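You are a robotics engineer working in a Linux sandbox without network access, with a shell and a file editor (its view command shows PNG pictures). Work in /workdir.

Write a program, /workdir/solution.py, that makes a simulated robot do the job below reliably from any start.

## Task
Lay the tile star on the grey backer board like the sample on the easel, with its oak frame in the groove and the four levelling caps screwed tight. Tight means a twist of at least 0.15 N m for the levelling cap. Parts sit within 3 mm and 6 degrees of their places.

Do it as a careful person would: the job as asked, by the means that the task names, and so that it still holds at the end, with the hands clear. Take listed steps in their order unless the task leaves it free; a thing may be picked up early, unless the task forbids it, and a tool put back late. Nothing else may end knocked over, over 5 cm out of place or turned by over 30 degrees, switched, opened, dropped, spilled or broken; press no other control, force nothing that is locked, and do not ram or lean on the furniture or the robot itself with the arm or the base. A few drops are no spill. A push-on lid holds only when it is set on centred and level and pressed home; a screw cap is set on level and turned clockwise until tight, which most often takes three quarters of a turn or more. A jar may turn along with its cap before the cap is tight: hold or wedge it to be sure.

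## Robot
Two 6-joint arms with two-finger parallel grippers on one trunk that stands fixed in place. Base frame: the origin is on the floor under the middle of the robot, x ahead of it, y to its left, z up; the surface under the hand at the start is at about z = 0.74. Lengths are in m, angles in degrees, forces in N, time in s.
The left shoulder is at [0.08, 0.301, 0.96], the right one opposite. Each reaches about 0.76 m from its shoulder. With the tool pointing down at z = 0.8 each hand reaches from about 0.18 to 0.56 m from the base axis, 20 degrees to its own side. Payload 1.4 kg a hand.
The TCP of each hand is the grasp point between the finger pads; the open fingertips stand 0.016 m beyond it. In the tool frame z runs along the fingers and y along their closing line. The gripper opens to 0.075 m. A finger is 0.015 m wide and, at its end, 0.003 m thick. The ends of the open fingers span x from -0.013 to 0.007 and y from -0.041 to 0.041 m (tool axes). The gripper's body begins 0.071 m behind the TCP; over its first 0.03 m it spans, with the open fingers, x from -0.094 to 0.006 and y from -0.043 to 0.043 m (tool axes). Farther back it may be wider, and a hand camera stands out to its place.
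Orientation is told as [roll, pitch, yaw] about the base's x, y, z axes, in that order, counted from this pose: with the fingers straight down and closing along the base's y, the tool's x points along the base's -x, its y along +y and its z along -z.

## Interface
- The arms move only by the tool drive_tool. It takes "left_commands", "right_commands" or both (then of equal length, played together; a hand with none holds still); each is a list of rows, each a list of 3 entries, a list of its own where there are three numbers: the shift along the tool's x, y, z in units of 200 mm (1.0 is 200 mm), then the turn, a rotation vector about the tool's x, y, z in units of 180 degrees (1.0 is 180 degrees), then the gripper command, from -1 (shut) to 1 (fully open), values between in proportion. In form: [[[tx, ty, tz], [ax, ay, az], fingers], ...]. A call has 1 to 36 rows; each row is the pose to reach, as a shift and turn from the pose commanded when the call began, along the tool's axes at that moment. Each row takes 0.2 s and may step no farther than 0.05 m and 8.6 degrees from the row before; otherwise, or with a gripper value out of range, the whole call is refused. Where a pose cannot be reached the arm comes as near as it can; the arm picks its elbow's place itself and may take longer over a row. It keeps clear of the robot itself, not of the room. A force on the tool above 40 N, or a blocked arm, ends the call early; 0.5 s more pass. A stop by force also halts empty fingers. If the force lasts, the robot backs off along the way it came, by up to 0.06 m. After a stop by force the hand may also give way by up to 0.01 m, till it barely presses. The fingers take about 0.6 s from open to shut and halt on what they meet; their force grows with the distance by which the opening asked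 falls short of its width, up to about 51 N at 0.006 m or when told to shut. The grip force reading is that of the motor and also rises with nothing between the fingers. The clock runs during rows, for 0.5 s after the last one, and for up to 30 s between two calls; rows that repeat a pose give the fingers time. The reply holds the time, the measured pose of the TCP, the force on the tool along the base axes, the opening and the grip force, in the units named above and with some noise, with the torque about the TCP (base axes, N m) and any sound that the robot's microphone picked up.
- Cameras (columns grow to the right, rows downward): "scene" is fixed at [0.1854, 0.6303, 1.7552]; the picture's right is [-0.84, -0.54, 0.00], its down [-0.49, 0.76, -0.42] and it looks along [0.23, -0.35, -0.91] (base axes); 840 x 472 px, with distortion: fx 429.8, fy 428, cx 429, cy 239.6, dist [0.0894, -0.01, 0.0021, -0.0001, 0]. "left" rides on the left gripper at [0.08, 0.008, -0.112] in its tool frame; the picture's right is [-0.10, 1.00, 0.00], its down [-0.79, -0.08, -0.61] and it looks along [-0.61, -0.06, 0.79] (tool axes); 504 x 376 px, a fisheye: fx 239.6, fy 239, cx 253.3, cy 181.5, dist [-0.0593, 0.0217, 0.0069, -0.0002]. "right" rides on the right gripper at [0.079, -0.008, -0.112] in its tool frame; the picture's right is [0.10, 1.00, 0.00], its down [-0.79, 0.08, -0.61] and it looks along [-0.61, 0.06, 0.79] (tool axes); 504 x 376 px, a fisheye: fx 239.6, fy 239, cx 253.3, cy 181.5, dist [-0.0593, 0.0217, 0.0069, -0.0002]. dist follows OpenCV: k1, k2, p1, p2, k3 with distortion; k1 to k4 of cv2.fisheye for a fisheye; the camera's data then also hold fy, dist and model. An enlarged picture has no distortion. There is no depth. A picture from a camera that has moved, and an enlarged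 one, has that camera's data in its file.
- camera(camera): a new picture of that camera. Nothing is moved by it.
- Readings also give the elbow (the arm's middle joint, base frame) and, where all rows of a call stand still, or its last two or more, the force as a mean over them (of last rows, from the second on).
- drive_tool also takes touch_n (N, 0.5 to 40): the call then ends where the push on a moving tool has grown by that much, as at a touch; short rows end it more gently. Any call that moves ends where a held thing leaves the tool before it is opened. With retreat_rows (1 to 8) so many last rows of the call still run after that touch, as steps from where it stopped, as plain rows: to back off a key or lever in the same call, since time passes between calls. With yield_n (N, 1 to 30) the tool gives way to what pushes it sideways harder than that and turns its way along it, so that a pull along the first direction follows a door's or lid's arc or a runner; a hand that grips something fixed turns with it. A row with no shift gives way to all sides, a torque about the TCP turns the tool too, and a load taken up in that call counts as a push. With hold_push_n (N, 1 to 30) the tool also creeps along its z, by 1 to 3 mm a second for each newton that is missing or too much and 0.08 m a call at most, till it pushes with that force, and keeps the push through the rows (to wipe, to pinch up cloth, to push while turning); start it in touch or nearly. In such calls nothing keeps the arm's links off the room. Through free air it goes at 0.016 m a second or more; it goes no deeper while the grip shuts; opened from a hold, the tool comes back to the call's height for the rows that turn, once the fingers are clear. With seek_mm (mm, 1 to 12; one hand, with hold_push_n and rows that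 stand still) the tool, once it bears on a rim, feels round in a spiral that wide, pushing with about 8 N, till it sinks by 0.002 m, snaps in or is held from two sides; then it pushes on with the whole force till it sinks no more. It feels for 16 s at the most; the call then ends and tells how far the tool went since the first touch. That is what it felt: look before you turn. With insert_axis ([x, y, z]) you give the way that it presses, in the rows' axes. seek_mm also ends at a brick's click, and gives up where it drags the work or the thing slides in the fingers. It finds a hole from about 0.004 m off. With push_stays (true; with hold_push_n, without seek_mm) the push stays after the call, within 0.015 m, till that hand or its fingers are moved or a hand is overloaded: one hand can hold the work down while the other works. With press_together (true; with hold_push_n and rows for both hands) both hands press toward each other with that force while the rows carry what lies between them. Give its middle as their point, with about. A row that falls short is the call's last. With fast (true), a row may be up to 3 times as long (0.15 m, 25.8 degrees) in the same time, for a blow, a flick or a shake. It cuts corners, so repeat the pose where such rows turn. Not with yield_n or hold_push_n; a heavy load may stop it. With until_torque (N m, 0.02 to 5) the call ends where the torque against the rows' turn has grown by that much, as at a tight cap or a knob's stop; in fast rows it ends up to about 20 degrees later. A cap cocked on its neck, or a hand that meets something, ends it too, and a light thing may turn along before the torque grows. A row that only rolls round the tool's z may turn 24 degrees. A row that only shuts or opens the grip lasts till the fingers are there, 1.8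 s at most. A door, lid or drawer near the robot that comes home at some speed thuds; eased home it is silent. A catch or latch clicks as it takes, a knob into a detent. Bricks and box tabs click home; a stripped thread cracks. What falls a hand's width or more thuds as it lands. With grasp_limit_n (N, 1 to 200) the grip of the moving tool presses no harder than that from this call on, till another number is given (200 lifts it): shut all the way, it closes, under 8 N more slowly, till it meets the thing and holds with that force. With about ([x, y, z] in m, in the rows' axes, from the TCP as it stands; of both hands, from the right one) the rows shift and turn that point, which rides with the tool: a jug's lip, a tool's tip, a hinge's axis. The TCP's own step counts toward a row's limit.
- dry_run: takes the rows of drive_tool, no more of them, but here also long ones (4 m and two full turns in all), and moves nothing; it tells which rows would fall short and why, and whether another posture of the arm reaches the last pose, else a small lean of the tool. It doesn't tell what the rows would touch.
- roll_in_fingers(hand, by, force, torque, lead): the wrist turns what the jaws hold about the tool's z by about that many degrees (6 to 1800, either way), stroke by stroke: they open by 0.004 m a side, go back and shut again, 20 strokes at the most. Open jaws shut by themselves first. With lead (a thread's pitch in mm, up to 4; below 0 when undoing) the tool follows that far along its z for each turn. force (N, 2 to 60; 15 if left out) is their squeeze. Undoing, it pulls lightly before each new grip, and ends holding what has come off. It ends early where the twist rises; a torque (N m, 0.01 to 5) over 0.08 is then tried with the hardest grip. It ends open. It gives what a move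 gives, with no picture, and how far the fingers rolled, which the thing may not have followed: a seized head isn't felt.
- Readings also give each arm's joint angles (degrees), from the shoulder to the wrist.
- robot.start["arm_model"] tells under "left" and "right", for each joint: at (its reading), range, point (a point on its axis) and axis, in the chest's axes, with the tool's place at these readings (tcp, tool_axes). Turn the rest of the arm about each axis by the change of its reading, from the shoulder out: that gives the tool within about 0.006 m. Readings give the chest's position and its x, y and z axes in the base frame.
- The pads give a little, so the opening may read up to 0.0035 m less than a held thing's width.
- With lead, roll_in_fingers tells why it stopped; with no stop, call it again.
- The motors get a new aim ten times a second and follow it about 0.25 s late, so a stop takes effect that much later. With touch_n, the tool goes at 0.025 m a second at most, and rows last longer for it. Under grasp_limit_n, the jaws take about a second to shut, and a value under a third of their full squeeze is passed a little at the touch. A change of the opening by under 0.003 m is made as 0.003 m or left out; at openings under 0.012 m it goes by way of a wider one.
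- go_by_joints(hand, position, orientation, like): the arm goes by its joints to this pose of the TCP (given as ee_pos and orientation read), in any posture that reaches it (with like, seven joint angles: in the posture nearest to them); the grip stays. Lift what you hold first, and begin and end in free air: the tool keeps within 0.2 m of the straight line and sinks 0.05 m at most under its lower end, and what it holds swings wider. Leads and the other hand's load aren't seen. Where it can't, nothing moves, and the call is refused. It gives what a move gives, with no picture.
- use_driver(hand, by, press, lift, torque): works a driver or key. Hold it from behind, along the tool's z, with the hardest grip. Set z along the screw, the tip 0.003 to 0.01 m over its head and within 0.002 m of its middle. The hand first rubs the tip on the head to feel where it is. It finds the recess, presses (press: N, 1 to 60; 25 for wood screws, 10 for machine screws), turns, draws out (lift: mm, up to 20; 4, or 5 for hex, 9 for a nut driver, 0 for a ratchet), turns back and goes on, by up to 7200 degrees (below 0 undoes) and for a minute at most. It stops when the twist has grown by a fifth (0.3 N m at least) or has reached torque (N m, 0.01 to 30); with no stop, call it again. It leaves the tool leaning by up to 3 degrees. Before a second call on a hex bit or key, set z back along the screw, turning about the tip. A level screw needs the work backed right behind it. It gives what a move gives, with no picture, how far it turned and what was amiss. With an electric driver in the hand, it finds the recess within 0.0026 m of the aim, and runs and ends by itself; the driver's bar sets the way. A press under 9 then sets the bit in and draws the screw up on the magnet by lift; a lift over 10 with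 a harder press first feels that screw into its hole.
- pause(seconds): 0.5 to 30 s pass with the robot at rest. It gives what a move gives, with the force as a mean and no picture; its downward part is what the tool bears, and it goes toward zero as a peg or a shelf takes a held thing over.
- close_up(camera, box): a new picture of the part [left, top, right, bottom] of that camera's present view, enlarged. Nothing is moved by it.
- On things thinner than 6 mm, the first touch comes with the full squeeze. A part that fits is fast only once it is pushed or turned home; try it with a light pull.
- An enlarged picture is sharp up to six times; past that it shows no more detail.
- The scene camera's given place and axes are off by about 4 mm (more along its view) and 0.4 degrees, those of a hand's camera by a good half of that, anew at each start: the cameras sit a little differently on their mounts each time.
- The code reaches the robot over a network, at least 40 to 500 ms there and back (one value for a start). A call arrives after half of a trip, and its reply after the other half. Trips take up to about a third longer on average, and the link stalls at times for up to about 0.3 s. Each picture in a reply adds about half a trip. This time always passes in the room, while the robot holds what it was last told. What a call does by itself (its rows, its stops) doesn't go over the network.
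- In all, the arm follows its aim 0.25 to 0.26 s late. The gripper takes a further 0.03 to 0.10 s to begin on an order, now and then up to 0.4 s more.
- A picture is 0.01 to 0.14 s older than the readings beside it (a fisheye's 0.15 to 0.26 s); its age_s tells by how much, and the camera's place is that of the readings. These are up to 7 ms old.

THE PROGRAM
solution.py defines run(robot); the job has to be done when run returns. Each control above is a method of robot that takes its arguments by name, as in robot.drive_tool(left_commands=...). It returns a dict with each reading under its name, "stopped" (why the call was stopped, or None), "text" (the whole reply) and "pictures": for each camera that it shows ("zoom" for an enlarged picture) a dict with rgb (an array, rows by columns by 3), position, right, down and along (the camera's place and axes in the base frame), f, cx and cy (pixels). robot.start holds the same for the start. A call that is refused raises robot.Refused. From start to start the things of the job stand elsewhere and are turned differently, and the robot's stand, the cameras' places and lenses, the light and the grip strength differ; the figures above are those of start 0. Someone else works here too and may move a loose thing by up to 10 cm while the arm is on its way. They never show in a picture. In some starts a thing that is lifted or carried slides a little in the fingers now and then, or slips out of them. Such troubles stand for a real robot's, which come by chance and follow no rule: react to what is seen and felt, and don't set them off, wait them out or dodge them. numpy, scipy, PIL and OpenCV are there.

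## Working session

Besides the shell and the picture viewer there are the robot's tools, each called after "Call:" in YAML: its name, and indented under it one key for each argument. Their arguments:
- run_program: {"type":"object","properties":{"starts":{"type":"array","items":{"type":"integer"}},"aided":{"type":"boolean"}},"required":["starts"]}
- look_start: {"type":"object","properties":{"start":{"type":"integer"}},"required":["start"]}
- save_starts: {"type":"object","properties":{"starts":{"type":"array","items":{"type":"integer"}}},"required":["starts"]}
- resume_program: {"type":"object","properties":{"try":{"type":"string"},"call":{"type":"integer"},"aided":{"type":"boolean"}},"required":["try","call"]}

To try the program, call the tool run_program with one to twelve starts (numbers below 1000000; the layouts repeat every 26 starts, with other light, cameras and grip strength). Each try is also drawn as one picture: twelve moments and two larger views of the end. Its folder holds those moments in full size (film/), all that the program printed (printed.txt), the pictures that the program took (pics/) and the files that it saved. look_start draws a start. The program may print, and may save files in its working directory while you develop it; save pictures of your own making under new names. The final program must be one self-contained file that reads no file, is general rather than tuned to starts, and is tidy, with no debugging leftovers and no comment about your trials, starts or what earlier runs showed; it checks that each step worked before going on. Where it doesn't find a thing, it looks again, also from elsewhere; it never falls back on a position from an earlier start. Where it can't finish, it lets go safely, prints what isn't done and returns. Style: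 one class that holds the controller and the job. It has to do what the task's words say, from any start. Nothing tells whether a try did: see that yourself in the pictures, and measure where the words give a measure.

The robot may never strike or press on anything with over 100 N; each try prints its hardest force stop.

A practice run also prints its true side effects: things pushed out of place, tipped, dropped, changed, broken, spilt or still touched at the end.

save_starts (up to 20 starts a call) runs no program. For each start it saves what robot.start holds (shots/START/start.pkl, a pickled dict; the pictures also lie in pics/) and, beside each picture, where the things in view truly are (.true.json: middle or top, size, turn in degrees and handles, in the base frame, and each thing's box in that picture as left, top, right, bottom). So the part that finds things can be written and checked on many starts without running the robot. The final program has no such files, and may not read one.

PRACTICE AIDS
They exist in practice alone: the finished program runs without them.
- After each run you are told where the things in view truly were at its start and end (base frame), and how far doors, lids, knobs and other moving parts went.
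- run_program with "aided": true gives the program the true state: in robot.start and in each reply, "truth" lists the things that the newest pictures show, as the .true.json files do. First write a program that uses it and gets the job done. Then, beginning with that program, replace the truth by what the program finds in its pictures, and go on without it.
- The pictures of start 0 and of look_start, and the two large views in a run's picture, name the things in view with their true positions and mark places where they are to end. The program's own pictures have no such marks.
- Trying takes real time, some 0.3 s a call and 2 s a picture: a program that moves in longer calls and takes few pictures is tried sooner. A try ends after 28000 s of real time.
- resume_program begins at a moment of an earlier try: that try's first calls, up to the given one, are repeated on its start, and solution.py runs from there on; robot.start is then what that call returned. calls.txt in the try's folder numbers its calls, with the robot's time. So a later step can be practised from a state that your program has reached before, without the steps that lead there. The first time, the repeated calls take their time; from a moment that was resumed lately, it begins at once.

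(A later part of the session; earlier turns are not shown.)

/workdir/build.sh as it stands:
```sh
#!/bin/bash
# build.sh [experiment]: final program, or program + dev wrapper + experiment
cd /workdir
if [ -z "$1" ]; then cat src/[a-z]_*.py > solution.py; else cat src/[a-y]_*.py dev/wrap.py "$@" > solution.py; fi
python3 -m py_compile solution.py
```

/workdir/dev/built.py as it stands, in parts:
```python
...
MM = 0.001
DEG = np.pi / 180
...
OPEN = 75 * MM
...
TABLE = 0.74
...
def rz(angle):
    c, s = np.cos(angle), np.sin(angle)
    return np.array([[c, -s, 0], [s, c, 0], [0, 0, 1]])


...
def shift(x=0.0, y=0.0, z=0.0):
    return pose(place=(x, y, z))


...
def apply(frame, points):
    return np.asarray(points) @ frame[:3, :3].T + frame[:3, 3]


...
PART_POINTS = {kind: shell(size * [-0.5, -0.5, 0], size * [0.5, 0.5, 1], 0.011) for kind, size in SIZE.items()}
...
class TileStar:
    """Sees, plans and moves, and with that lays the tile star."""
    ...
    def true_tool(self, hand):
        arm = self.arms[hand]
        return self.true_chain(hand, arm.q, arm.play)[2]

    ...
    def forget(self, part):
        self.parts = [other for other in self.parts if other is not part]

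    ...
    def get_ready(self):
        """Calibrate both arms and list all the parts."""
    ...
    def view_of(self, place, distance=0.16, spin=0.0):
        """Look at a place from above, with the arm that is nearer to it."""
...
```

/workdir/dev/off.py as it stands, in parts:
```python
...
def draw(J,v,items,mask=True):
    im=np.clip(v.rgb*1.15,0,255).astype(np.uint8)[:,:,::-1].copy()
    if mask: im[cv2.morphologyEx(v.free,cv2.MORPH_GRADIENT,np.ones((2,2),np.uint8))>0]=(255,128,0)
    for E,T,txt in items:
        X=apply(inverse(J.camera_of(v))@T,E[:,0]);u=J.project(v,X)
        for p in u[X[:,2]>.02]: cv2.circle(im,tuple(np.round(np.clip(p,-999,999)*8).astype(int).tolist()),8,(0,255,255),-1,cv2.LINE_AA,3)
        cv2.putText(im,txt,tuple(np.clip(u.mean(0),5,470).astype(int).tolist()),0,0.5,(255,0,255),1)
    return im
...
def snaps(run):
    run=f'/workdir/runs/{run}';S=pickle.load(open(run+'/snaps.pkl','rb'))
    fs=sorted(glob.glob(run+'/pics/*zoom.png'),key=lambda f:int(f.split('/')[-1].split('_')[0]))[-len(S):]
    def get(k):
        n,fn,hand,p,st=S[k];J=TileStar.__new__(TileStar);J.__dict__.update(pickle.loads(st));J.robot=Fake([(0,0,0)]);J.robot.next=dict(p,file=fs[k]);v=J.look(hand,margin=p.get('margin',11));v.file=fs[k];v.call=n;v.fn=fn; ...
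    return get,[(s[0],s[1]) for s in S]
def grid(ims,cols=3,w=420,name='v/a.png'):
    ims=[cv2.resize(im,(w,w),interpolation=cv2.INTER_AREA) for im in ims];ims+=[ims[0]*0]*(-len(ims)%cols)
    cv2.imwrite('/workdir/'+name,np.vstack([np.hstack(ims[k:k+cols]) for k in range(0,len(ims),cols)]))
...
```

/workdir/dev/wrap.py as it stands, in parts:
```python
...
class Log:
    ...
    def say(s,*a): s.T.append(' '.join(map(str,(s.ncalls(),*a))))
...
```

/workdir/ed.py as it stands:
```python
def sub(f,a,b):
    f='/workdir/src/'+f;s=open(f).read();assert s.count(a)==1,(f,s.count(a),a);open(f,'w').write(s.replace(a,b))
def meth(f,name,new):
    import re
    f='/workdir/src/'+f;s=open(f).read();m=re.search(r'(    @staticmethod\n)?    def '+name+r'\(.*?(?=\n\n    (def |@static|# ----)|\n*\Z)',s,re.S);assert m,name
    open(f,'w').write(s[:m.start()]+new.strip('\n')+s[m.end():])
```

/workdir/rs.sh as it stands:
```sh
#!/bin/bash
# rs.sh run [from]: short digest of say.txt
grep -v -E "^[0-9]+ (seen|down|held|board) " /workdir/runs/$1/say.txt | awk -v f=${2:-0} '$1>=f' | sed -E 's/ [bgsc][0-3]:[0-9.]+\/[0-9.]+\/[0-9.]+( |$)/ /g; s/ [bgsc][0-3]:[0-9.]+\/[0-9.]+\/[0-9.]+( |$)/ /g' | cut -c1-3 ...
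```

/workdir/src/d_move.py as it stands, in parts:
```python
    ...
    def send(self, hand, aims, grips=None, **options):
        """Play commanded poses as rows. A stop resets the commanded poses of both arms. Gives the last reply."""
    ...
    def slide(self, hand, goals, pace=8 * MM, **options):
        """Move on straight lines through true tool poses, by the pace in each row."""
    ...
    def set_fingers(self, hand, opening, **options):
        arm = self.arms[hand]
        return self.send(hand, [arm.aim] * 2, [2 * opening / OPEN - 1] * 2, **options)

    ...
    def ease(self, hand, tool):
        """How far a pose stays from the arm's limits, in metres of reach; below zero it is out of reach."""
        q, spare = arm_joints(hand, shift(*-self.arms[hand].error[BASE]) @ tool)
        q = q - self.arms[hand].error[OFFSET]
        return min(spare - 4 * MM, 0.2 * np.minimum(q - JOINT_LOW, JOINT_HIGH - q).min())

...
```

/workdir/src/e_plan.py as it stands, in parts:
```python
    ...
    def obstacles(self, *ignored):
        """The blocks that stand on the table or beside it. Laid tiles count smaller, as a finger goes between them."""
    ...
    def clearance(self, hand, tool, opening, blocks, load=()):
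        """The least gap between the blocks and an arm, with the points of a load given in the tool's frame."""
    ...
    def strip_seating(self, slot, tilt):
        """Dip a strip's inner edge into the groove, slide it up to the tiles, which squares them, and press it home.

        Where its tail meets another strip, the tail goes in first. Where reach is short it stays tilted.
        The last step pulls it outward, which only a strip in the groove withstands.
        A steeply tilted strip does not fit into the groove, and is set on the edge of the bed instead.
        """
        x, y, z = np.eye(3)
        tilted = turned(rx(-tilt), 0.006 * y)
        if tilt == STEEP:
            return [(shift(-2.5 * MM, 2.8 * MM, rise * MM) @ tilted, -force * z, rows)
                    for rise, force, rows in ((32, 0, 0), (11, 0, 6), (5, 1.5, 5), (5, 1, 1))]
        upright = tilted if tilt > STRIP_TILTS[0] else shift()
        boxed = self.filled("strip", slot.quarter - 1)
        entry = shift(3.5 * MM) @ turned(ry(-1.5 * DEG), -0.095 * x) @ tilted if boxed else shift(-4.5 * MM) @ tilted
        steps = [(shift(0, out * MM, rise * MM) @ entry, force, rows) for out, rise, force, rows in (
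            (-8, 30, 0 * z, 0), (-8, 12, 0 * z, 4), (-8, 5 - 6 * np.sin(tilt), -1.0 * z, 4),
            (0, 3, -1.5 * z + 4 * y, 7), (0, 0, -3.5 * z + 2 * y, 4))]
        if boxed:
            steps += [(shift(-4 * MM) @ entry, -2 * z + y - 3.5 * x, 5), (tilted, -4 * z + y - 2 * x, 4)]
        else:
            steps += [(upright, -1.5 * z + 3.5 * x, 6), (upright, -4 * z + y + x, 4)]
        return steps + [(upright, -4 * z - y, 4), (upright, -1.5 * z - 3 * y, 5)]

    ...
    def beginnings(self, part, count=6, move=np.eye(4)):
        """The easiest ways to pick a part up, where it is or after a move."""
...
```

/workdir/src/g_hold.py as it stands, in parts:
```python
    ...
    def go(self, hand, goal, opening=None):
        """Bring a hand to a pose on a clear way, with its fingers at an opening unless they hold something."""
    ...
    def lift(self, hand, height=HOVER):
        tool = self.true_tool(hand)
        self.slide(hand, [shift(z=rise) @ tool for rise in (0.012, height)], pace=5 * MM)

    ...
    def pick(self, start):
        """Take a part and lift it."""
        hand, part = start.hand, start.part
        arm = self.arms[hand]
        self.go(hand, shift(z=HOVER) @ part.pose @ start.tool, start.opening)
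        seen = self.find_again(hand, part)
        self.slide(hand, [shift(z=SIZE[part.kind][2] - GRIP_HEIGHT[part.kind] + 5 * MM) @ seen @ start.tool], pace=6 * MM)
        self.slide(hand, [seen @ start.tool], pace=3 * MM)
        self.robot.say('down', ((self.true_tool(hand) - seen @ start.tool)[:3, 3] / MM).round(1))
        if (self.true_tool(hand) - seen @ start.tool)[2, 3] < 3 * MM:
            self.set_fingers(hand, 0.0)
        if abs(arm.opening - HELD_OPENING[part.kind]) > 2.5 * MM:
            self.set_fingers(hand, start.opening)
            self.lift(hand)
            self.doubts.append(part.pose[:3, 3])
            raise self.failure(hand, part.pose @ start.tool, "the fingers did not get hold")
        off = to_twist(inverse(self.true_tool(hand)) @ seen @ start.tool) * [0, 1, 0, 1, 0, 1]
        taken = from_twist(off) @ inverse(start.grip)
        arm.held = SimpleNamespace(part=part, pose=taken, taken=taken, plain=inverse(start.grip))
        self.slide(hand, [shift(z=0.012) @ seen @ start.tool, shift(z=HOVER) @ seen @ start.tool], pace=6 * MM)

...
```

Call:
run_program:
  starts: [2,3,4,7,8,12]

```text
start 2: the program ran to its end; ended at 1300 s after 576 calls; force stops 0; side effects: none; picture: runs/041_start2/film.png
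truly, at the start (base frame, m): blue and white tile middle [0.425, 0.371, 0.745], turned 33.0 degrees; green and white tile middle [0.295, -0.182, 0.745], turned 19.0 degrees; oak frame strip middle [0.443, 0.196, 0.752], turned -85.0 degrees; blue and white tile middle [0.269, -0.03, 0.745], turned 108.0 degrees; green and white tile middle [0.523, -0.26, 0.745], turned 135.0 degrees; oak frame strip middle [0.413, -0.545, 0.752], turned -26.0 degrees; blue and white tile middle [0.751, 0.12, 0.745], turned -132.0 degrees; green and white tile middle [0.383, -0.269, 0.745], turned 177.0 degrees; oak frame strip middle [0.544, 0.134, 0.752], turned -100.0 degrees; blue and white tile middle [0.359, 0.244, 0.745], turned 46.0 degrees; green and white tile middle [0.53, -0.396, 0.745], turned -55.0 degrees; oak frame strip middle [0.647, -0.3, 0.752], turned -69.0 degrees; levelling cap middle [0.407, 0.062, 0.751], turned 154.0 degrees; levelling cap middle [0.61, -0.449, 0.751], turned 139.0 degrees; levelling cap middle [0.331, 0.368, 0.751], turned 55.0 degrees; levelling cap middle [0.286, -0.49, 0.751], turned -13.0 degrees
truly, at the end (base frame, m): blue and white tile middle [0.466, -0.029, 0.761], turned 0.0 degrees; green and white tile middle [0.403, -0.029, 0.761], turned 90.0 degrees; oak frame strip middle [0.369, -0.097, 0.763], turned -90.0 degrees; blue and white tile middle [0.404, -0.09, 0.761], turned 90.0 degrees; green and white tile middle [0.526, -0.151, 0.761], turned -90.0 degrees; oak frame strip middle [0.561, -0.083, 0.763], turned 90.0 degrees; blue and white tile middle [0.465, -0.151, 0.761], turned 180.0 degrees; green and white tile middle [0.404, -0.151, 0.761], turned 180.0 degrees; oak frame strip middle [0.46, 0.006, 0.763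], turned 0.0 degrees; blue and white tile middle [0.526, -0.09, 0.761], turned -90.0 degrees; green and white tile middle [0.526, -0.029, 0.761], turned 0.0 degrees; oak frame strip middle [0.472, -0.186, 0.763], turned 0.0 degrees; levelling cap middle [0.495, -0.06, 0.777], turned 75.0 degrees; levelling cap middle [0.435, -0.12, 0.777], turned 160.0 degrees; levelling cap middle [0.435, -0.06, 0.777], turned -98.0 degrees; levelling cap middle [0.495, -0.12, 0.777], turned 70.0 degrees
79 Setback: a part slipped out of the fingers
111 Setback: a part is not where it was
207 Setback: the fingers did not get hold

start 3: the program ran to its end; ended at 1408 s after 588 calls; force stops 0; side effects: none; picture: runs/041_start3/film.png
truly, at the start (base frame, m): blue and white tile middle [0.339, 0.148, 0.745], turned 143.0 degrees; green and white tile middle [0.3, -0.077, 0.745], turned -43.0 degrees; oak frame strip middle [0.505, 0.23, 0.752], turned -90.0 degrees; blue and white tile middle [0.554, 0.422, 0.745], turned -93.0 degrees; green and white tile middle [0.398, -0.344, 0.745], turned 76.0 degrees; oak frame strip middle [0.484, -0.288, 0.752], turned 100.0 degrees; blue and white tile middle [0.291, 0.012, 0.745], turned -83.0 degrees; green and white tile middle [0.4, -0.244, 0.745], turned -149.0 degrees; oak frame strip middle [0.723, 0.265, 0.752], turned -7.0 degrees; blue and white tile middle [0.444, 0.314, 0.745], turned 132.0 degrees; green and white tile middle [0.501, -0.499, 0.745], turned -109.0 degrees; oak frame strip middle [0.698, -0.211, 0.752], turned -31.0 degrees; levelling cap middle [0.271, 0.329, 0.751], turned 112.0 degrees; levelling cap middle [0.299, -0.273, 0.751], turned 64.0 degrees; levelling cap middle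 [0.606, 0.182, 0.751], turned 110.0 degrees; levelling cap middle [0.623, -0.396, 0.751], turned 101.0 degrees
truly, at the end (base frame, m): blue and white tile middle [0.404, -0.04, 0.761], turned 90.0 degrees; green and white tile middle [0.526, 0.02, 0.761], turned 0.0 degrees; oak frame strip middle [0.561, -0.033, 0.763], turned -90.0 degrees; blue and white tile middle [0.465, 0.021, 0.761], turned 0.0 degrees; green and white tile middle [0.404, -0.101, 0.761], turned -180.0 degrees; oak frame strip middle [0.472, -0.136, 0.763], turned 180.0 degrees; blue and white tile middle [0.465, -0.101, 0.761], turned 180.0 degrees; green and white tile middle [0.526, -0.101, 0.761], turned -90.0 degrees; oak frame strip middle [0.369, -0.047, 0.763], turned -90.0 degrees; blue and white tile middle [0.526, -0.04, 0.761], turned -90.0 degrees; green and white tile middle [0.404, 0.02, 0.761], turned 90.0 degrees; oak frame strip middle [0.458, 0.056, 0.763], turned 0.0 degrees; levelling cap middle [0.495, -0.01, 0.777], turned -13.0 degrees; levelling cap middle [0.495, -0.071, 0.777], turned 3.0 degrees; levelling cap middle [0.435, -0.01, 0.777], turned 71.0 degrees; levelling cap middle [0.435, -0.071, 0.777], turned 104.0 degrees
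237 Setback: the fingers did not get hold

start 4: the program ran to its end; ended at 1659 s after 706 calls; force stops 0; side effects: none; picture: runs/041_start4/film.png
truly, at the start (base frame, m): blue and white tile middle [0.384, 0.159, 0.745], turned -96.0 degrees; green and white tile middle [0.758, -0.355, 0.745], turned 156.0 degrees; oak frame strip middle [0.531, 0.169, 0.752], turned 164.0 degrees; blue and white tile middle [0.395, 0.023, 0.745], turned -52.0 degrees; green and white tile middle [0.643, -0.539, 0.745], turned -130.0 degrees; oak frame strip middle [0.525, -0.365, 0.752], turned 78.0 degrees; blue and white tile middle [0.566, 0.261, 0.745], turned 41.0 degrees; green and white tile middle [0.389, -0.132, 0.745], turned -54.0 degrees; oak frame strip middle [0.696, 0.075, 0.752], turned 178.0 degrees; blue and white tile middle [0.45, 0.29, 0.745], turned -154.0 degrees; green and white tile middle [0.722, -0.222, 0.745], turned 175.0 degrees; oak frame strip middle [0.597, -0.325, 0.752], turned -93.0 degrees; levelling cap middle [0.508, 0.393, 0.751], turned 85.0 degrees; levelling cap middle [0.408, -0.284, 0.751], turned 157.0 degrees; levelling cap middle [0.78, 0.205, 0.751], turned 73.0 degrees; levelling cap middle [0.375, -0.215, 0.751], turned -114.0 degrees
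truly, at the end (base frame, m): blue and white tile middle [0.566, -0.151, 0.761], turned -179.0 degrees; green and white tile middle [0.626, -0.029, 0.761], turned 0.0 degrees; oak frame strip middle [0.469, -0.097, 0.763], turned 90.0 degrees; blue and white tile middle [0.504, -0.091, 0.761], turned 91.0 degrees; green and white tile middle [0.626, -0.151, 0.761], turned -90.0 degrees; oak frame strip middle [0.661, -0.083, 0.763], turned 90.0 degrees; blue and white tile middle [0.565, -0.029, 0.761], turned 0.0 degrees; green and white tile middle [0.504, -0.151, 0.761], turned -180.0 degrees; oak frame strip middle [0.56, 0.006, 0.763], turned 180.0 degrees; blue and white tile middle [0.627, -0.09, 0.761], turned -90.0 degrees; green and white tile middle [0.504, -0.029, 0.761], turned 90.0 degrees; oak frame strip middle [0.572, -0.186, 0.763], turned -180.0 degrees; levelling cap middle [0.535, -0.06, 0.777], turned 5.0 degrees; levelling cap middle [0.595, -0.06, 0.777], turned -133.0 degrees; levelling cap middle [0.535, -0.12, 0.777], turned 55.0 degrees; levelling cap middle [0.595, -0.12, 0.777], turned -52.0 degrees
259 Setback: the part does not go home
307 Setback: a part slipped out of the fingers

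start 7: the program ran to its end; ended at 1416 s after 525 calls; force stops 0; side effects: none; picture: runs/041_start7/film.png
truly, at the start (base frame, m): blue and white tile middle [0.35, -0.082, 0.745], turned -136.0 degrees; green and white tile middle [0.397, -0.346, 0.745], turned -36.0 degrees; oak frame strip middle [0.753, 0.233, 0.752], turned -84.0 degrees; blue and white tile middle [0.366, 0.274, 0.745], turned -153.0 degrees; green and white tile middle [0.471, -0.228, 0.745], turned -161.0 degrees; oak frame strip middle [0.554, -0.277, 0.752], turned -77.0 degrees; blue and white tile middle [0.669, -0.073, 0.745], turned -89.0 degrees; green and white tile middle [0.325, -0.197, 0.745], turned 101.0 degrees; oak frame strip middle [0.621, 0.246, 0.752], turned -86.0 degrees; blue and white tile middle [0.455, 0.455, 0.745], turned -45.0 degrees; green and white tile middle [0.583, -0.488, 0.745], turned -65.0 degrees; oak frame strip middle [0.705, -0.304, 0.752], turned 118.0 degrees; levelling cap middle [0.498, 0.336, 0.751], turned 116.0 degrees; levelling cap middle [0.398, -0.422, 0.751], turned -95.0 degrees; levelling cap middle [0.523, 0.12, 0.751], turned -159.0 degrees; levelling cap middle [0.479, -0.378, 0.751], turned -90.0 degrees
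truly, at the end (base frame, m): blue and white tile middle [0.515, -0.101, 0.761], turned 180.0 degrees; green and white tile middle [0.454, 0.021, 0.761], turned 90.0 degrees; oak frame strip middle [0.69, 0.227, 0.746], turned -55.0 degrees; blue and white tile middle [0.454, -0.04, 0.761], turned 90.0 degrees; green and white tile middle [0.575, -0.101, 0.761], turned -91.0 degrees; oak frame strip middle [0.611, -0.033, 0.763], turned 90.0 degrees; blue and white tile middle [0.577, -0.041, 0.761], turned -91.0 degrees; green and white tile middle [0.454, -0.101, 0.761], turned 180.0 degrees; oak frame strip middle [0.522, -0.136, 0.763], turned 0.0 degrees; blue and white tile middle [0.516, 0.023, 0.761], turned -1.0 degrees; green and white tile middle [0.576, 0.024, 0.761], turned 1.0 degrees; oak frame strip middle [0.419, -0.05, 0.766], turned -90.0 degrees; levelling cap middle [0.498, 0.336, 0.751], turned 116.0 degrees; levelling cap middle [0.398, -0.422, 0.751], turned -95.0 degrees; levelling cap middle [0.523, 0.12, 0.751], turned -159.0 degrees; levelling cap middle [0.479, -0.378, 0.751], turned -90.0 degrees
141 Setback: the fingers did not get hold
160 A frame strip is not in its place
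262 Setback: the part does not go home
295 Setback: the part does not go home
328 Setback: the part does not go home
338 A green tile is not in its place
411 Setback: a part slipped out of the fingers
444 Setback: a part is not where it was
475 Setback: a part is not where it was
484 Setback: a part is not where it was
493 Setback: a part is not where it was
524 Setback: a part is not where it was
524 Not finished: too much went wrong

start 8: the program ran to its end; ended at 1265 s after 553 calls; force stops 0; side effects: none; picture: runs/041_start8/film.png
truly, at the start (base frame, m): blue and white tile middle [0.247, -0.007, 0.745], turned 180.0 degrees; green and white tile middle [0.24, -0.104, 0.745], turned -67.0 degrees; oak frame strip middle [0.44, 0.413, 0.752], turned 83.0 degrees; blue and white tile middle [0.308, 0.282, 0.745], turned 55.0 degrees; green and white tile middle [0.31, -0.359, 0.745], turned -175.0 degrees; oak frame strip middle [0.47, -0.184, 0.752], turned 175.0 degrees; blue and white tile middle [0.284, 0.378, 0.745], turned 152.0 degrees; green and white tile middle [0.528, -0.431, 0.745], turned 165.0 degrees; oak frame strip middle [0.588, 0.341, 0.752], turned 62.0 degrees; blue and white tile middle [0.296, 0.173, 0.745], turned 153.0 degrees; green and white tile middle [0.293, -0.206, 0.745], turned -137.0 degrees; oak frame strip middle [0.566, -0.262, 0.752], turned 8.0 degrees; levelling cap middle [0.562, 0.196, 0.751], turned -152.0 degrees; levelling cap middle [0.418, -0.48, 0.751], turned -148.0 degrees; levelling cap middle [0.369, 0.493, 0.751], turned 23.0 degrees; levelling cap middle [0.228, -0.286, 0.751], turned 138.0 degrees
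truly, at the end (base frame, m): blue and white tile middle [0.476, 0.009, 0.761], turned -90.0 degrees; green and white tile middle [0.476, 0.071, 0.761], turned 0.0 degrees; oak frame strip middle [0.511, 0.017, 0.763], turned -90.0 degrees; blue and white tile middle [0.415, 0.071, 0.761], turned 0.0 degrees; green and white tile middle [0.354, -0.051, 0.761], turned -179.0 degrees; oak frame strip middle [0.422, -0.086, 0.763], turned 180.0 degrees; blue and white tile middle [0.354, 0.01, 0.761], turned 90.0 degrees; green and white tile middle [0.354, 0.071, 0.761], turned 90.0 degrees; oak frame strip middle [0.41, 0.106, 0.763], turned 0.0 degrees; blue and white tile middle [0.415, -0.051, 0.761], turned -180.0 degrees; green and white tile middle [0.476, -0.051, 0.761], turned -90.0 degrees; oak frame strip middle [0.319, 0.003, 0.763], turned 90.0 degrees; levelling cap middle [0.385, 0.04, 0.777], turned 141.0 degrees; levelling cap middle [0.445, -0.021, 0.777], turned -115.0 degrees; levelling cap middle [0.445, 0.04, 0.777], turned -75.0 degrees; levelling cap middle [0.385, -0.021, 0.777], turned 166.0 degrees
61 Setback: a part is not where it was

start 12: the program ran to its end; ended at 1338 s after 563 calls; force stops 0; side effects: none; picture: runs/041_start12/film.png
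truly, at the start (base frame, m): blue and white tile middle [0.291, 0.056, 0.745], turned -86.0 degrees; green and white tile middle [0.311, -0.224, 0.745], turned -71.0 degrees; oak frame strip middle [0.592, 0.126, 0.752], turned 129.0 degrees; blue and white tile middle [0.332, 0.424, 0.745], turned -14.0 degrees; green and white tile middle [0.648, -0.356, 0.745], turned -51.0 degrees; oak frame strip middle [0.513, -0.273, 0.752], turned 120.0 degrees; blue and white tile middle [0.298, -0.056, 0.745], turned -24.0 degrees; green and white tile middle [0.638, -0.224, 0.745], turned 93.0 degrees; oak frame strip middle [0.365, 0.151, 0.752], turned 166.0 degrees; blue and white tile middle [0.459, 0.238, 0.745], turned 83.0 degrees; green and white tile middle [0.401, -0.238, 0.745], turned -38.0 degrees; oak frame strip middle [0.489, -0.437, 0.752], turned -30.0 degrees; levelling cap middle [0.356, 0.224, 0.751], turned -63.0 degrees; levelling cap middle [0.362, -0.562, 0.751], turned 163.0 degrees; levelling cap middle [0.664, 0.356, 0.751], turned -34.0 degrees; levelling cap middle [0.309, -0.331, 0.751], turned 146.0 degrees
truly, at the end (base frame, m): blue and white tile middle [0.526, -0.041, 0.761], turned -90.0 degrees; green and white tile middle [0.404, -0.101, 0.761], turned -180.0 degrees; oak frame strip middle [0.561, -0.033, 0.763], turned 90.0 degrees; blue and white tile middle [0.465, 0.021, 0.761], turned 0.0 degrees; green and white tile middle [0.526, -0.101, 0.761], turned -90.0 degrees; oak frame strip middle [0.369, -0.047, 0.763], turned -90.0 degrees; blue and white tile middle [0.465, -0.101, 0.761], turned 180.0 degrees; green and white tile middle [0.526, 0.021, 0.761], turned 0.0 degrees; oak frame strip middle [0.46, 0.056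, 0.763], turned 180.0 degrees; blue and white tile middle [0.404, -0.04, 0.761], turned 90.0 degrees; green and white tile middle [0.404, 0.021, 0.761], turned 90.0 degrees; oak frame strip middle [0.472, -0.136, 0.763], turned 0.0 degrees; levelling cap middle [0.435, -0.01, 0.777], turned -179.0 degrees; levelling cap middle [0.495, -0.071, 0.777], turned -140.0 degrees; levelling cap middle [0.435, -0.071, 0.777], turned -103.0 degrees; levelling cap middle [0.495, -0.01, 0.777], turned 86.0 degrees
```

```bash
cd /workdir && ls runs/041_start7 | head -20; ./rs.sh 041_start7 | cut -c1-260; for r in 041_start2:200:210 041_start3:230:240 041_start7:135:145; do IFS=: read a b c <<< $r; awk -v b=$b -v c=$c '$1>=b && $1<=c' runs/$a/say.txt | cut -c1-120; done
```

```text
calls.txt
film
film.png
keep.pkl
log.pkl
pics
printed.txt
say.txt
snaps.pkl
solution.py

64 SEAT strip 0 right 0 19 4.0 | miss [-0.9 0.8 -0.2 0.3 0.3 0.2] | peek pushed [-21.89 5.86 6.21] 0.022 32 | peek back [-17.86 10.82 7.54] 0.0219 30 | END s0:0.73/0.6/2.9[-2.7 0. 0.4 -0.2 0.1 -0.4]
86 SEAT blue 2 left 20 0 1.3 | miss [-2.6 -2.8 1.4 -0.1 0.1 -0.2] | END b2:0.91/1.0/1.7[ 1.6 -0.2 0.1 -0.4 0.3 -0.2]
99 SEAT blue 1 left 28 0 1.3 | miss [-1.1 1.5 0.6 0.3 0.1 0.1] | END b1:0.96/1.0/1.5[ 1.5 -0.2 -0.3 -0.3 -0.1 0.1]
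111 INSPECT b1:0.92/1.0/1.8,0.93/1.0/1.4 b2:0.90/1.0/1.4,0.93/1.0/2.2 s0:0.83/0.4/4.6,0.72/0.5/3.8
117 SEAT blue 3 right 28 0 1.2 | miss [-2.9 -0.9 -0.1 -0.1 0.1 0.2] | END b3:0.93/1.0/1.7[ 1.6 -0.3 0.1 0.2 -0.1 -0.1]
128 INSPECT b1:0.93/1.0/1.9,0.93/1.0/1.4 b2:0.91/1.0/1.5,0.93/1.0/2.1 b3:0.93/1.0/2.4,0.90/1.0/1.6 s0:0.80/0.4/0.5,0.72/0.5/3.8
128 DRAG blue [ 0.67 -0.07] [ 0.67 -0.15] right 3 35 7.1 | push 0.95 0.21 [ 0.7 0.6 -0. 0. 0. 0.5]
141 !! Setback: the fingers did not get hold
149 SEAT blue 0 right 42 0 1.6 | miss [-0.3 0.1 0.7 -0. -0.3 -0.3] | END b0:0.94/1.0/1.0[-0.8 -0.4 0.3 -0.1 -0.1 0.2]
160 !! A frame strip is not in its place
160 INSPECT b0:0.93/1.0/1.0,0.93/0.9/1.0 b1:0.92/1.0/1.8,0.94/1.0/1.6 b2:0.90/1.0/1.5,0.93/1.0/2.1 b3:0.93/1.0/2.4,0.91/1.0/1.6 s0:0.79/0.4/4.8,0.84/0.5/5.4
160 CLEAR strip [ 0.62 -0.04] [ 0.39 -0.51]
177 SEAT strip 0 right 50 8 1.6 | miss [-3. -3.1 -1.7 -0. 0.6 -0.6] | END b3:0.94/0.8/1.7 s0:0.82/0.9/1.0[-0.2 -0.2 0.3 -0.3 -0.2 -0.2]
192 SEAT green 2 right 0 0 1.2 | miss [ 0.8 -0.5 0.2 0.2 -0.3 -0.1] | END g2:0.89/1.0/1.9[ 1.4 -0.8 -0.2 0.1 0.1 -0.5]
205 SEAT green 1 right 20 0 1.3 | miss [ 0.7 1.1 -1. 0.2 -0. -0. ] | END g1:0.93/1.0/4.7[ 0.3 4.6 -0.4 -0.1 0.3 -0.2]
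219 SEAT green 3 right 36 0 1.3 | miss [ 2.3 0.1 -0.5 -0. -0.4 -0.3] | END g3:0.90/1.0/3.3[ 2.7 0.2 -0.2 0.3 -0.2 -1.2]
232 SEAT green 0 right 42 0 2.1 | miss [ 2.1 0.2 -0.8 0.3 -0.4 0.1] | END g0:0.94/1.0/4.0[ 1.5 2.9 -0.5 0.3 -0.3 1. ]
246 SEAT strip 3 left 47 5 3.0 | miss [ -1.3 -20.9 14.8 -3.2 -1.3 -1.6] | miss [ 1. -18.7 14.2 -2.9 -1.2 -1.3] | miss [ -2.5 -22.4 15.4 -3.1 -1.2 -1.6]
262 !! Setback: the part does not go home
272 INSPECT b0:0.91/1.0/1.3,0.87/0.9/6.0 b1:0.92/1.0/2.5,0.94/1.0/2.4 b2:0.91/1.0/1.6,0.92/1.0/2.0 b3:0.92/1.0/2.0,0.91/1.0/1.8 g0:0.83/0.8/2.8,0.89/0.7/3.0 g1:0.91/1.0/4.6,0.92/0.9/4.6 g2:0.56/0.8/7.0,0.45/1.0/5.0 g3:0.86/0.8/1.3,0.86/1.0/2.9 s0:0.76/0.4/2.9,
279 SEAT strip 3 left 50 5 3.2 | miss [ 2.1 -4. 9. -0.7 -1.1 -0. ] | miss [ -2.6 -20.5 10.3 -3.1 -1. -1.8] | miss [ 0.5 -17.3 12. -2.7 -1. -1.4]
295 !! Setback: the part does not go home
305 INSPECT b0:0.92/1.0/1.2,0.87/0.9/1.4 b1:0.93/1.0/2.5,0.94/1.0/2.5 b2:0.91/1.0/1.6,0.93/1.0/2.2 b3:0.93/1.0/1.9,0.91/1.0/1.6 g0:0.82/0.8/2.8,0.91/0.7/2.8 g1:0.90/1.0/4.7,0.92/0.9/4.6 g2:0.65/0.6/7.3,0.45/1.0/3.7 g3:0.86/0.8/1.3,0.86/1.0/2.8 s0:0.75/0.4/2.6,
312 SEAT strip 3 left 50 5 3.2 | miss [ -1.4 -20.8 12.5 -3.1 -1.2 -1.4] | miss [ -0.6 -18.3 13.9 -2.9 -0.9 -1.3] | miss [ -0.9 -20.3 15.6 -3.1 -1.2 -1.6]
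328 !! Setback: the part does not go home
338 !! A green tile is not in its place
338 INSPECT b0:0.91/1.0/1.3,0.87/1.0/1.6 b1:0.92/1.0/2.4,0.93/1.0/2.7 b2:0.90/1.0/1.6,0.92/1.0/2.0 b3:0.93/1.0/1.8,0.92/1.0/1.6 g0:0.83/0.8/4.3,0.90/0.7/2.9 g1:0.90/1.0/4.6,0.92/0.9/4.6 g2:0.46/1.0/7.0,0.45/1.0/4.9 g3:0.85/0.8/1.1,0.85/1.0/2.9 s0:0.76/0.4/3.2,
340 CLEAR green [ 0.44 -0.13] [ 0.49 -0.48]
358 SEAT green 2 right 0 0 1.2 | miss [ 1.8 0.5 -0.4 0.2 -0.4 -0. ] | END g2:0.89/1.0/3.3[ 3.2 -0.4 -0.1 0.2 0.3 -0.2]
373 SEAT strip 3 left 50 5 3.2 | miss [-0.4 -3.3 0.7 -0.1 -0.1 -0.3] | END g2:0.99/0.8/3.5 s3:0.89/0.9/2.1[-1.5 0.3 0.7 0.3 -0.4 -0.1]
389 SEAT strip 2 right 28 5 1.2 | miss [ 1.2 -3.4 -0. -0.2 -0.3 0. ] | END b3:0.95/0.8/1.1 s2:0.80/1.0/4.8[ 4. 0.1 2.4 0. -0.2 0.1]
403 INSPECT b0:0.92/1.0/1.1,0.90/0.9/1.6 b1:0.93/1.0/2.5,0.94/1.0/2.6 b2:0.94/0.8/1.0,0.93/1.0/1.4 b3:0.94/1.0/1.3,0.93/0.8/1.2 g0:0.82/0.8/2.7,0.92/0.7/3.0 g1:0.94/0.8/1.0,0.87/0.9/1.4 g2:0.92/0.8/1.6,0.92/0.8/1.2 g3:0.89/0.8/0.9,0.88/0.8/1.6 s0:0.84/0.4/1.0,
403 STAGE strip [0.75 0.23] [0.49 0.24] 15.2
411 !! Setback: a part slipped out of the fingers
444 !! Setback: a part is not where it was
475 !! Setback: a part is not where it was
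484 !! Setback: a part is not where it was
493 !! Setback: a part is not where it was
524 !! Setback: a part is not where it was
524 !! Not finished: too much went wrong
201 board 0.83 0.48 [ 0.7 -0.3 -0.  -0.   0.3 -0.1]
201 END b0:0.95/0.8/1.7 b1:0.98/0.9/3.9 b2:0.98/0.8/2.6 b3:0.96/0.8/3.6 g0:0.98/0.5/3.8 g1:0.95/1.0/4.3 g3:0.98/0.8/1.0 
203 seen 0.87 1.0 [-0.8 -2.2 -1.4  0.   0.  -0.3]
205 down [ 2.4 -0.3  3.3]
207 !! Setback: the fingers did not get hold
231 board 0.81 0.68 [ 0.2  0.7 -0.2  0.2  0.1  0.1]
231 board 0.84 0.66 [0.2 1.2 0.7 0.3 0.2 0.1]
231 INSPECT b0:0.98/1.0/0.5,0.95/1.0/1.0 b1:0.98/1.0/3.6,0.98/1.0/3.7 b2:0.98/1.0/0.9,0.97/1.0/0.9 b3:0.98/1.0/0.9,0.98/
233 seen 0.82 1.0 [-1.8 -1.7 -2.9  0.   0.  -0.2]
235 down [ 2.4 -0.7  5.8]
237 !! Setback: the fingers did not get hold
137 seen 0.97 0.84 [ 1.8  0.5 -0.8  0.   0.   0.2]
139 down [ 1.3 -0.2  3. ]
141 !! Setback: the fingers did not get hold
145 seen 0.96 0.83 [ 0.1  0.5 -1.   0.   0.   0.2]
```

```bash
cd /workdir && cat > /tmp/p1.py <<'EOF'
from ed import *
sub('e_plan.py','if boxed else shift(-4.5 * MM) @ tilted','if boxed else shift(-6.5 * MM) @ tilted')
sub('g_hold.py','''        self.slide(hand, [seen @ start.tool], pace=3 * MM)
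        self.robot.say('down', ((self.true_tool(hand) - seen @ start.tool)[:3, 3] / MM).round(1))
        if (self.true_tool(hand) - seen @ start.tool)[2, 3] < 3 * MM:
''','''        for _ in range(3):
            self.slide(hand, [seen @ start.tool], pace=3 * MM)
            high = (self.true_tool(hand) - seen @ start.tool)[2, 3]
            self.robot.say('down', ((self.true_tool(hand) - seen @ start.tool)[:3, 3] / MM).round(1))
            if -2.5 * MM < high < 2 * MM:
                break
        if high < 3.5 * MM:
''')
EOF
PYTHONPATH=. python3 /tmp/p1.py; cat > dev/e25.py <<'EOF'
def main(rb):
    J=TileStar(rb);J.get_ready();rng=np.random.default_rng(int(abs(J.board[1,3]*1e5)))
    parts=list(J.parts);rng.shuffle(parts)
    for part in parts:
        try:
            st=J.beginnings(part,4)
            if not st: continue
            st=st[rng.integers(len(st))];J.pick(st);h=st.hand;T=J.true_tool(h)
            for _ in range(8):
                f=rng.uniform(0,1);d=(J.board[:3,3]-T[:3,3])*[f,f,0]+[0,0,rng.uniform(0.01,0.07)];G=shift(*d)@T
                held=J.arms[h].held
                if J.ease(h,G)>0.01 and J.clearance(h,G,OPEN,J.obstacles(part),apply(held.pose,PART_POINTS[part.kind]))>0.01: break
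            else: G=T
            J.go(h,G);P=(J.true_tool(h)@J.arms[h].held.pose)[:3,3];J.arms[h].held=None;J.forget(part)
            v=rz(rng.uniform(0,6.3))[:,0]*0.015
            a=J.arms[h];J.send(h,[shift(*v*k)@a.aim for k in(1,2,3)],[min(1,a.grip+2)]*3)
            rb.say('DROP',part.kind,P,round((P[2]-TABLE)/MM));J.lift(h,0.05)
            for spin in(0,50*DEG): J.view_of(np.r_[P[:2],TABLE],0.16,spin)
        except Setback as e:
            rb.say('setback',e)
            for h,a in J.arms.items():
                if a.held: a.held=None;J.set_fingers(h,OPEN)
EOF
./build.sh dev/e25.py
```

```text
(no output)
```

Call:
run_program:
  starts: [3,20,25]

```text
start 3: the program ran to its end; ended at 582 s after 279 calls; force stops 0; side effects: none; picture: runs/042_start3/film.png
truly, at the start (base frame, m): blue and white tile middle [0.339, 0.148, 0.745], turned 143.0 degrees; green and white tile middle [0.3, -0.077, 0.745], turned -43.0 degrees; oak frame strip middle [0.505, 0.23, 0.752], turned -90.0 degrees; blue and white tile middle [0.554, 0.422, 0.745], turned -93.0 degrees; green and white tile middle [0.398, -0.344, 0.745], turned 76.0 degrees; oak frame strip middle [0.484, -0.288, 0.752], turned 100.0 degrees; blue and white tile middle [0.291, 0.012, 0.745], turned -83.0 degrees; green and white tile middle [0.4, -0.244, 0.745], turned -149.0 degrees; oak frame strip middle [0.723, 0.265, 0.752], turned -7.0 degrees; blue and white tile middle [0.444, 0.314, 0.745], turned 132.0 degrees; green and white tile middle [0.501, -0.499, 0.745], turned -109.0 degrees; oak frame strip middle [0.698, -0.211, 0.752], turned -31.0 degrees; levelling cap middle [0.271, 0.329, 0.751], turned 112.0 degrees; levelling cap middle [0.299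, -0.273, 0.751], turned 64.0 degrees; levelling cap middle [0.606, 0.182, 0.751], turned 110.0 degrees; levelling cap middle [0.623, -0.396, 0.751], turned 101.0 degrees
truly, at the end (base frame, m): blue and white tile middle [0.404, 0.049, 0.761], turned 143.0 degrees; green and white tile middle [0.405, -0.052, 0.766], turned -43.0 degrees; oak frame strip middle [0.5, 0.205, 0.752], turned -85.0 degrees; blue and white tile middle [0.485, 0.085, 0.762], turned -107.0 degrees; green and white tile middle [0.445, -0.205, 0.745], turned 90.0 degrees; oak frame strip middle [0.47, -0.25, 0.755], turned 91.0 degrees; blue and white tile middle [0.295, -0.008, 0.745], turned -70.0 degrees; green and white tile middle [0.396, -0.24, 0.751], turned -154.0 degrees; oak frame strip middle [0.714, 0.257, 0.752], turned -7.0 degrees; blue and white tile middle [0.451, 0.176, 0.745], turned 132.0 degrees; green and white tile middle [0.509, -0.227, 0.745], turned -81.0 degrees; oak frame strip middle [0.678, -0.21, 0.752], turned -28.0 degrees; levelling cap middle [0.406, 0.068, 0.777], turned 120.0 degrees; levelling cap middle [0.377, -0.162, 0.767], turned 65.0 degrees; levelling cap middle [0.501, 0.039, 0.767], turned 116.0 degrees; levelling cap middle [0.517, -0.111, 0.767], turned 48.0 degrees

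start 20: the program ran to its end; ended at 506 s after 266 calls; force stops 0; side effects: none; picture: runs/042_start20/film.png
truly, at the start (base frame, m): blue and white tile middle [0.287, 0.056, 0.745], turned 93.0 degrees; green and white tile middle [0.356, -0.194, 0.745], turned -29.0 degrees; oak frame strip middle [0.663, 0.214, 0.752], turned 60.0 degrees; blue and white tile middle [0.483, 0.232, 0.745], turned 132.0 degrees; green and white tile middle [0.35, -0.32, 0.745], turned 83.0 degrees; oak frame strip middle [0.549, -0.45, 0.752], turned -63.0 degrees; blue and white tile middle [0.284, -0.026, 0.745], turned 172.0 degrees; green and white tile middle [0.646, -0.199, 0.745], turned 98.0 degrees; oak frame strip middle [0.557, 0.327, 0.752], turned 95.0 degrees; blue and white tile middle [0.345, 0.443, 0.745], turned -62.0 degrees; green and white tile middle [0.401, -0.43, 0.745], turned 166.0 degrees; oak frame strip middle [0.559, -0.291, 0.752], turned -18.0 degrees; levelling cap middle [0.322, 0.311, 0.751], turned 103.0 degrees; levelling cap middle [0.257, -0.282, 0.751], turned -140.0 degrees; levelling cap middle [0.402, 0.156, 0.751], turned 124.0 degrees; levelling cap middle [0.274, -0.122, 0.751], turned 22.0 degrees
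truly, at the end (base frame, m):

start 25: the program ran to its end; ended at 584 s after 274 calls; force stops 0; side effects: none; picture: runs/042_start25/film.png
truly, at the start (base frame, m): blue and white tile middle [0.449, 0.198, 0.745], turned 174.0 degrees; green and white tile middle [0.303, -0.007, 0.745], turned 19.0 degrees; oak frame strip middle [0.505, 0.23, 0.752], turned -90.0 degrees; blue and white tile middle [0.534, 0.428, 0.745], turned -33.0 degrees; green and white tile middle [0.293, -0.245, 0.745], turned -75.0 degrees; oak frame strip middle [0.561, -0.381, 0.752], turned -148.0 degrees; blue and white tile middle [0.56, 0.261, 0.745], turned 88.0 degrees; green and white tile middle [0.284, -0.118, 0.745], turned -72.0 degrees; oak frame strip middle [0.306, 0.189, 0.752], turned 45.0 degrees; blue and white tile middle [0.645, 0.136, 0.745], turned 26.0 degrees; green and white tile middle [0.384, -0.259, 0.745], turned -161.0 degrees; oak frame strip middle [0.611, -0.218, 0.752], turned 154.0 degrees; levelling cap middle [0.42, 0.306, 0.751], turned -54.0 degrees; levelling cap middle [0.316, -0.346, 0.751], turned -98.0 degrees; levelling cap middle [0.401, 0.381, 0.751], turned 101.0 degrees; levelling cap middle [0.388, -0.344, 0.751], turned 112.0 degrees
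truly, at the end (base frame, m): blue and white tile middle [0.445, 0.196, 0.745], turned 174.0 degrees; green and white tile middle [0.347, -0.017, 0.761], turned 19.0 degrees; oak frame strip middle [0.471, 0.18, 0.759], turned -97.0 degrees; blue and white tile middle [0.546, 0.275, 0.745], turned -16.0 degrees; green and white tile middle [0.289, -0.225, 0.745], turned -75.0 degrees; oak frame strip middle [0.499, -0.09, 0.768], turned -148.0 degrees; blue and white tile middle [0.511, 0.104, 0.755], turned 84.0 degrees; green and white tile middle [0.386, -0.077, 0.761], turned -69.0 degrees; oak frame strip middle [0.296, 0.197, 0.746], turned 45.0 degrees; blue and white tile middle [0.532, 0.017, 0.761], turned -72.0 degrees; green and white tile middle [0.4, -0.205, 0.745], turned -162.0 degrees; oak frame strip middle [0.553, -0.244, 0.746], turned -179.0 degrees; levelling cap middle [0.464, 0.068, 0.767], turned -21.0 degrees; levelling cap middle [0.457, -0.036, 0.78], turned -62.0 degrees; levelling cap middle [0.424, 0.138, 0.751], turned 96.0 degrees; levelling cap middle [0.395, -0.309, 0.751], turned 112.0 degrees
```

```bash
cd /workdir && for s in 3 20 25; do grep -E "DROP|setback|STOP" runs/042_start$s/say.txt | awk '{printf "%s; ",$0}'; echo; done; cat > t54.py <<'EOF'
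from dev.off import *
run=sys.argv[1];get,idx=snaps(run);ims=[]
D=[l.split() for l in open(f'runs/{run}/say.txt') if ' DROP ' in l]
for d in D:
    k=next(k for k,(c,fn) in enumerate(idx) if c>int(d[0]) and fn=='view_of');J,v=get(k);im=draw(J,v,[],mask=False)[40:400,70:430].copy();cv2.putText(im,f'{v.call} {d[2]}',(5,25),0,.8,(0,255,0),2);ims.append(im)
grid(ims,4,330)
EOF
OMP_NUM_THREADS=1 python3 t54.py 042_start25
```

```text
66 DROP green [ 0.42 -0.2   0.82] 76; 79 DROP green [ 0.47 -0.21  0.84] 99; 92 DROP strip [ 0.47 -0.24  0.81] 70; 106 DROP cap [0.51 0.04 0.81] 74; 120 DROP cap [ 0.51 -0.14  0.79] 54; 133 DROP cap [ 0.37 -0.16  0.83] 93; 147 DROP strip [0.49 0.2  0.78] 43; 160 DROP strip [0.71 0.26 0.78] 36; 174 DROP cap [0.35 0.16 0.8 ] 58; 188 DROP strip [ 0.68 -0.2   0.8 ] 57; 202 DROP blue [0.44 0.18 0.81] 74; 216 DROP blue [0.31 0.01 0.84] 97; 230 DROP blue [0.48 0.08 0.79] 49; 244 DROP blue [0.4  0.05 0.79] 47; 259 DROP green [ 0.4  -0.23  0.82] 80; 273 DROP green [ 0.4  -0.05  0.8 ] 62; 
66 DROP cap [0.42 0.12 0.82] 84; 79 DROP cap [0.43 0.09 0.81] 71; 90 setback a part slipped out of the fingers; 101 DROP cap [ 0.35 -0.08  0.83] 88; 115 DROP blue [ 0.38 -0.01  0.85] 106; 131 DROP strip [0.5  0.04 0.81] 74; 144 DROP blue [0.48 0.13 0.81] 68; 158 DROP strip [ 0.53 -0.39  0.81] 74; 169 setback a part slipped out of the fingers; 178 DROP green [ 0.64 -0.19  0.78] 45; 191 DROP green [ 0.36 -0.2   0.81] 73; 204 DROP green [ 0.43 -0.25  0.8 ] 64; 219 DROP blue [0.34 0.04 0.8 ] 63; 233 DROP cap [ 0.45 -0.02  0.84] 97; 246 DROP strip [ 0.51 -0.08  0.8 ] 58; 260 DROP strip [0.55 0.29 0.78] 40; 
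66 DROP cap [ 0.46 -0.05  0.81] 73; 80 DROP blue [0.51 0.11 0.8 ] 59; 94 DROP strip [ 0.58 -0.17  0.81] 69; 108 DROP blue [0.51 0.28 0.83] 86; 119 setback a part slipped out of the fingers; 128 DROP cap [0.45 0.06 0.83] 86; 143 DROP cap [ 0.4  -0.31  0.79] 52; 158 DROP green [ 0.4  -0.2   0.82] 78; 171 DROP green [ 0.39 -0.07  0.79] 49; 185 DROP cap [0.44 0.13 0.78] 43; 199 DROP green [ 0.29 -0.24  0.82] 78; 213 DROP strip [0.31 0.19 0.79] 47; 227 DROP green [ 0.35 -0.02  0.84] 98; 240 DROP strip [ 0.5  -0.09  0.78] 41; 254 DROP blue [ 0.5  -0.02  0.84] 101; 269 DROP strip [0.5  0.17 0.81] 73; 
```

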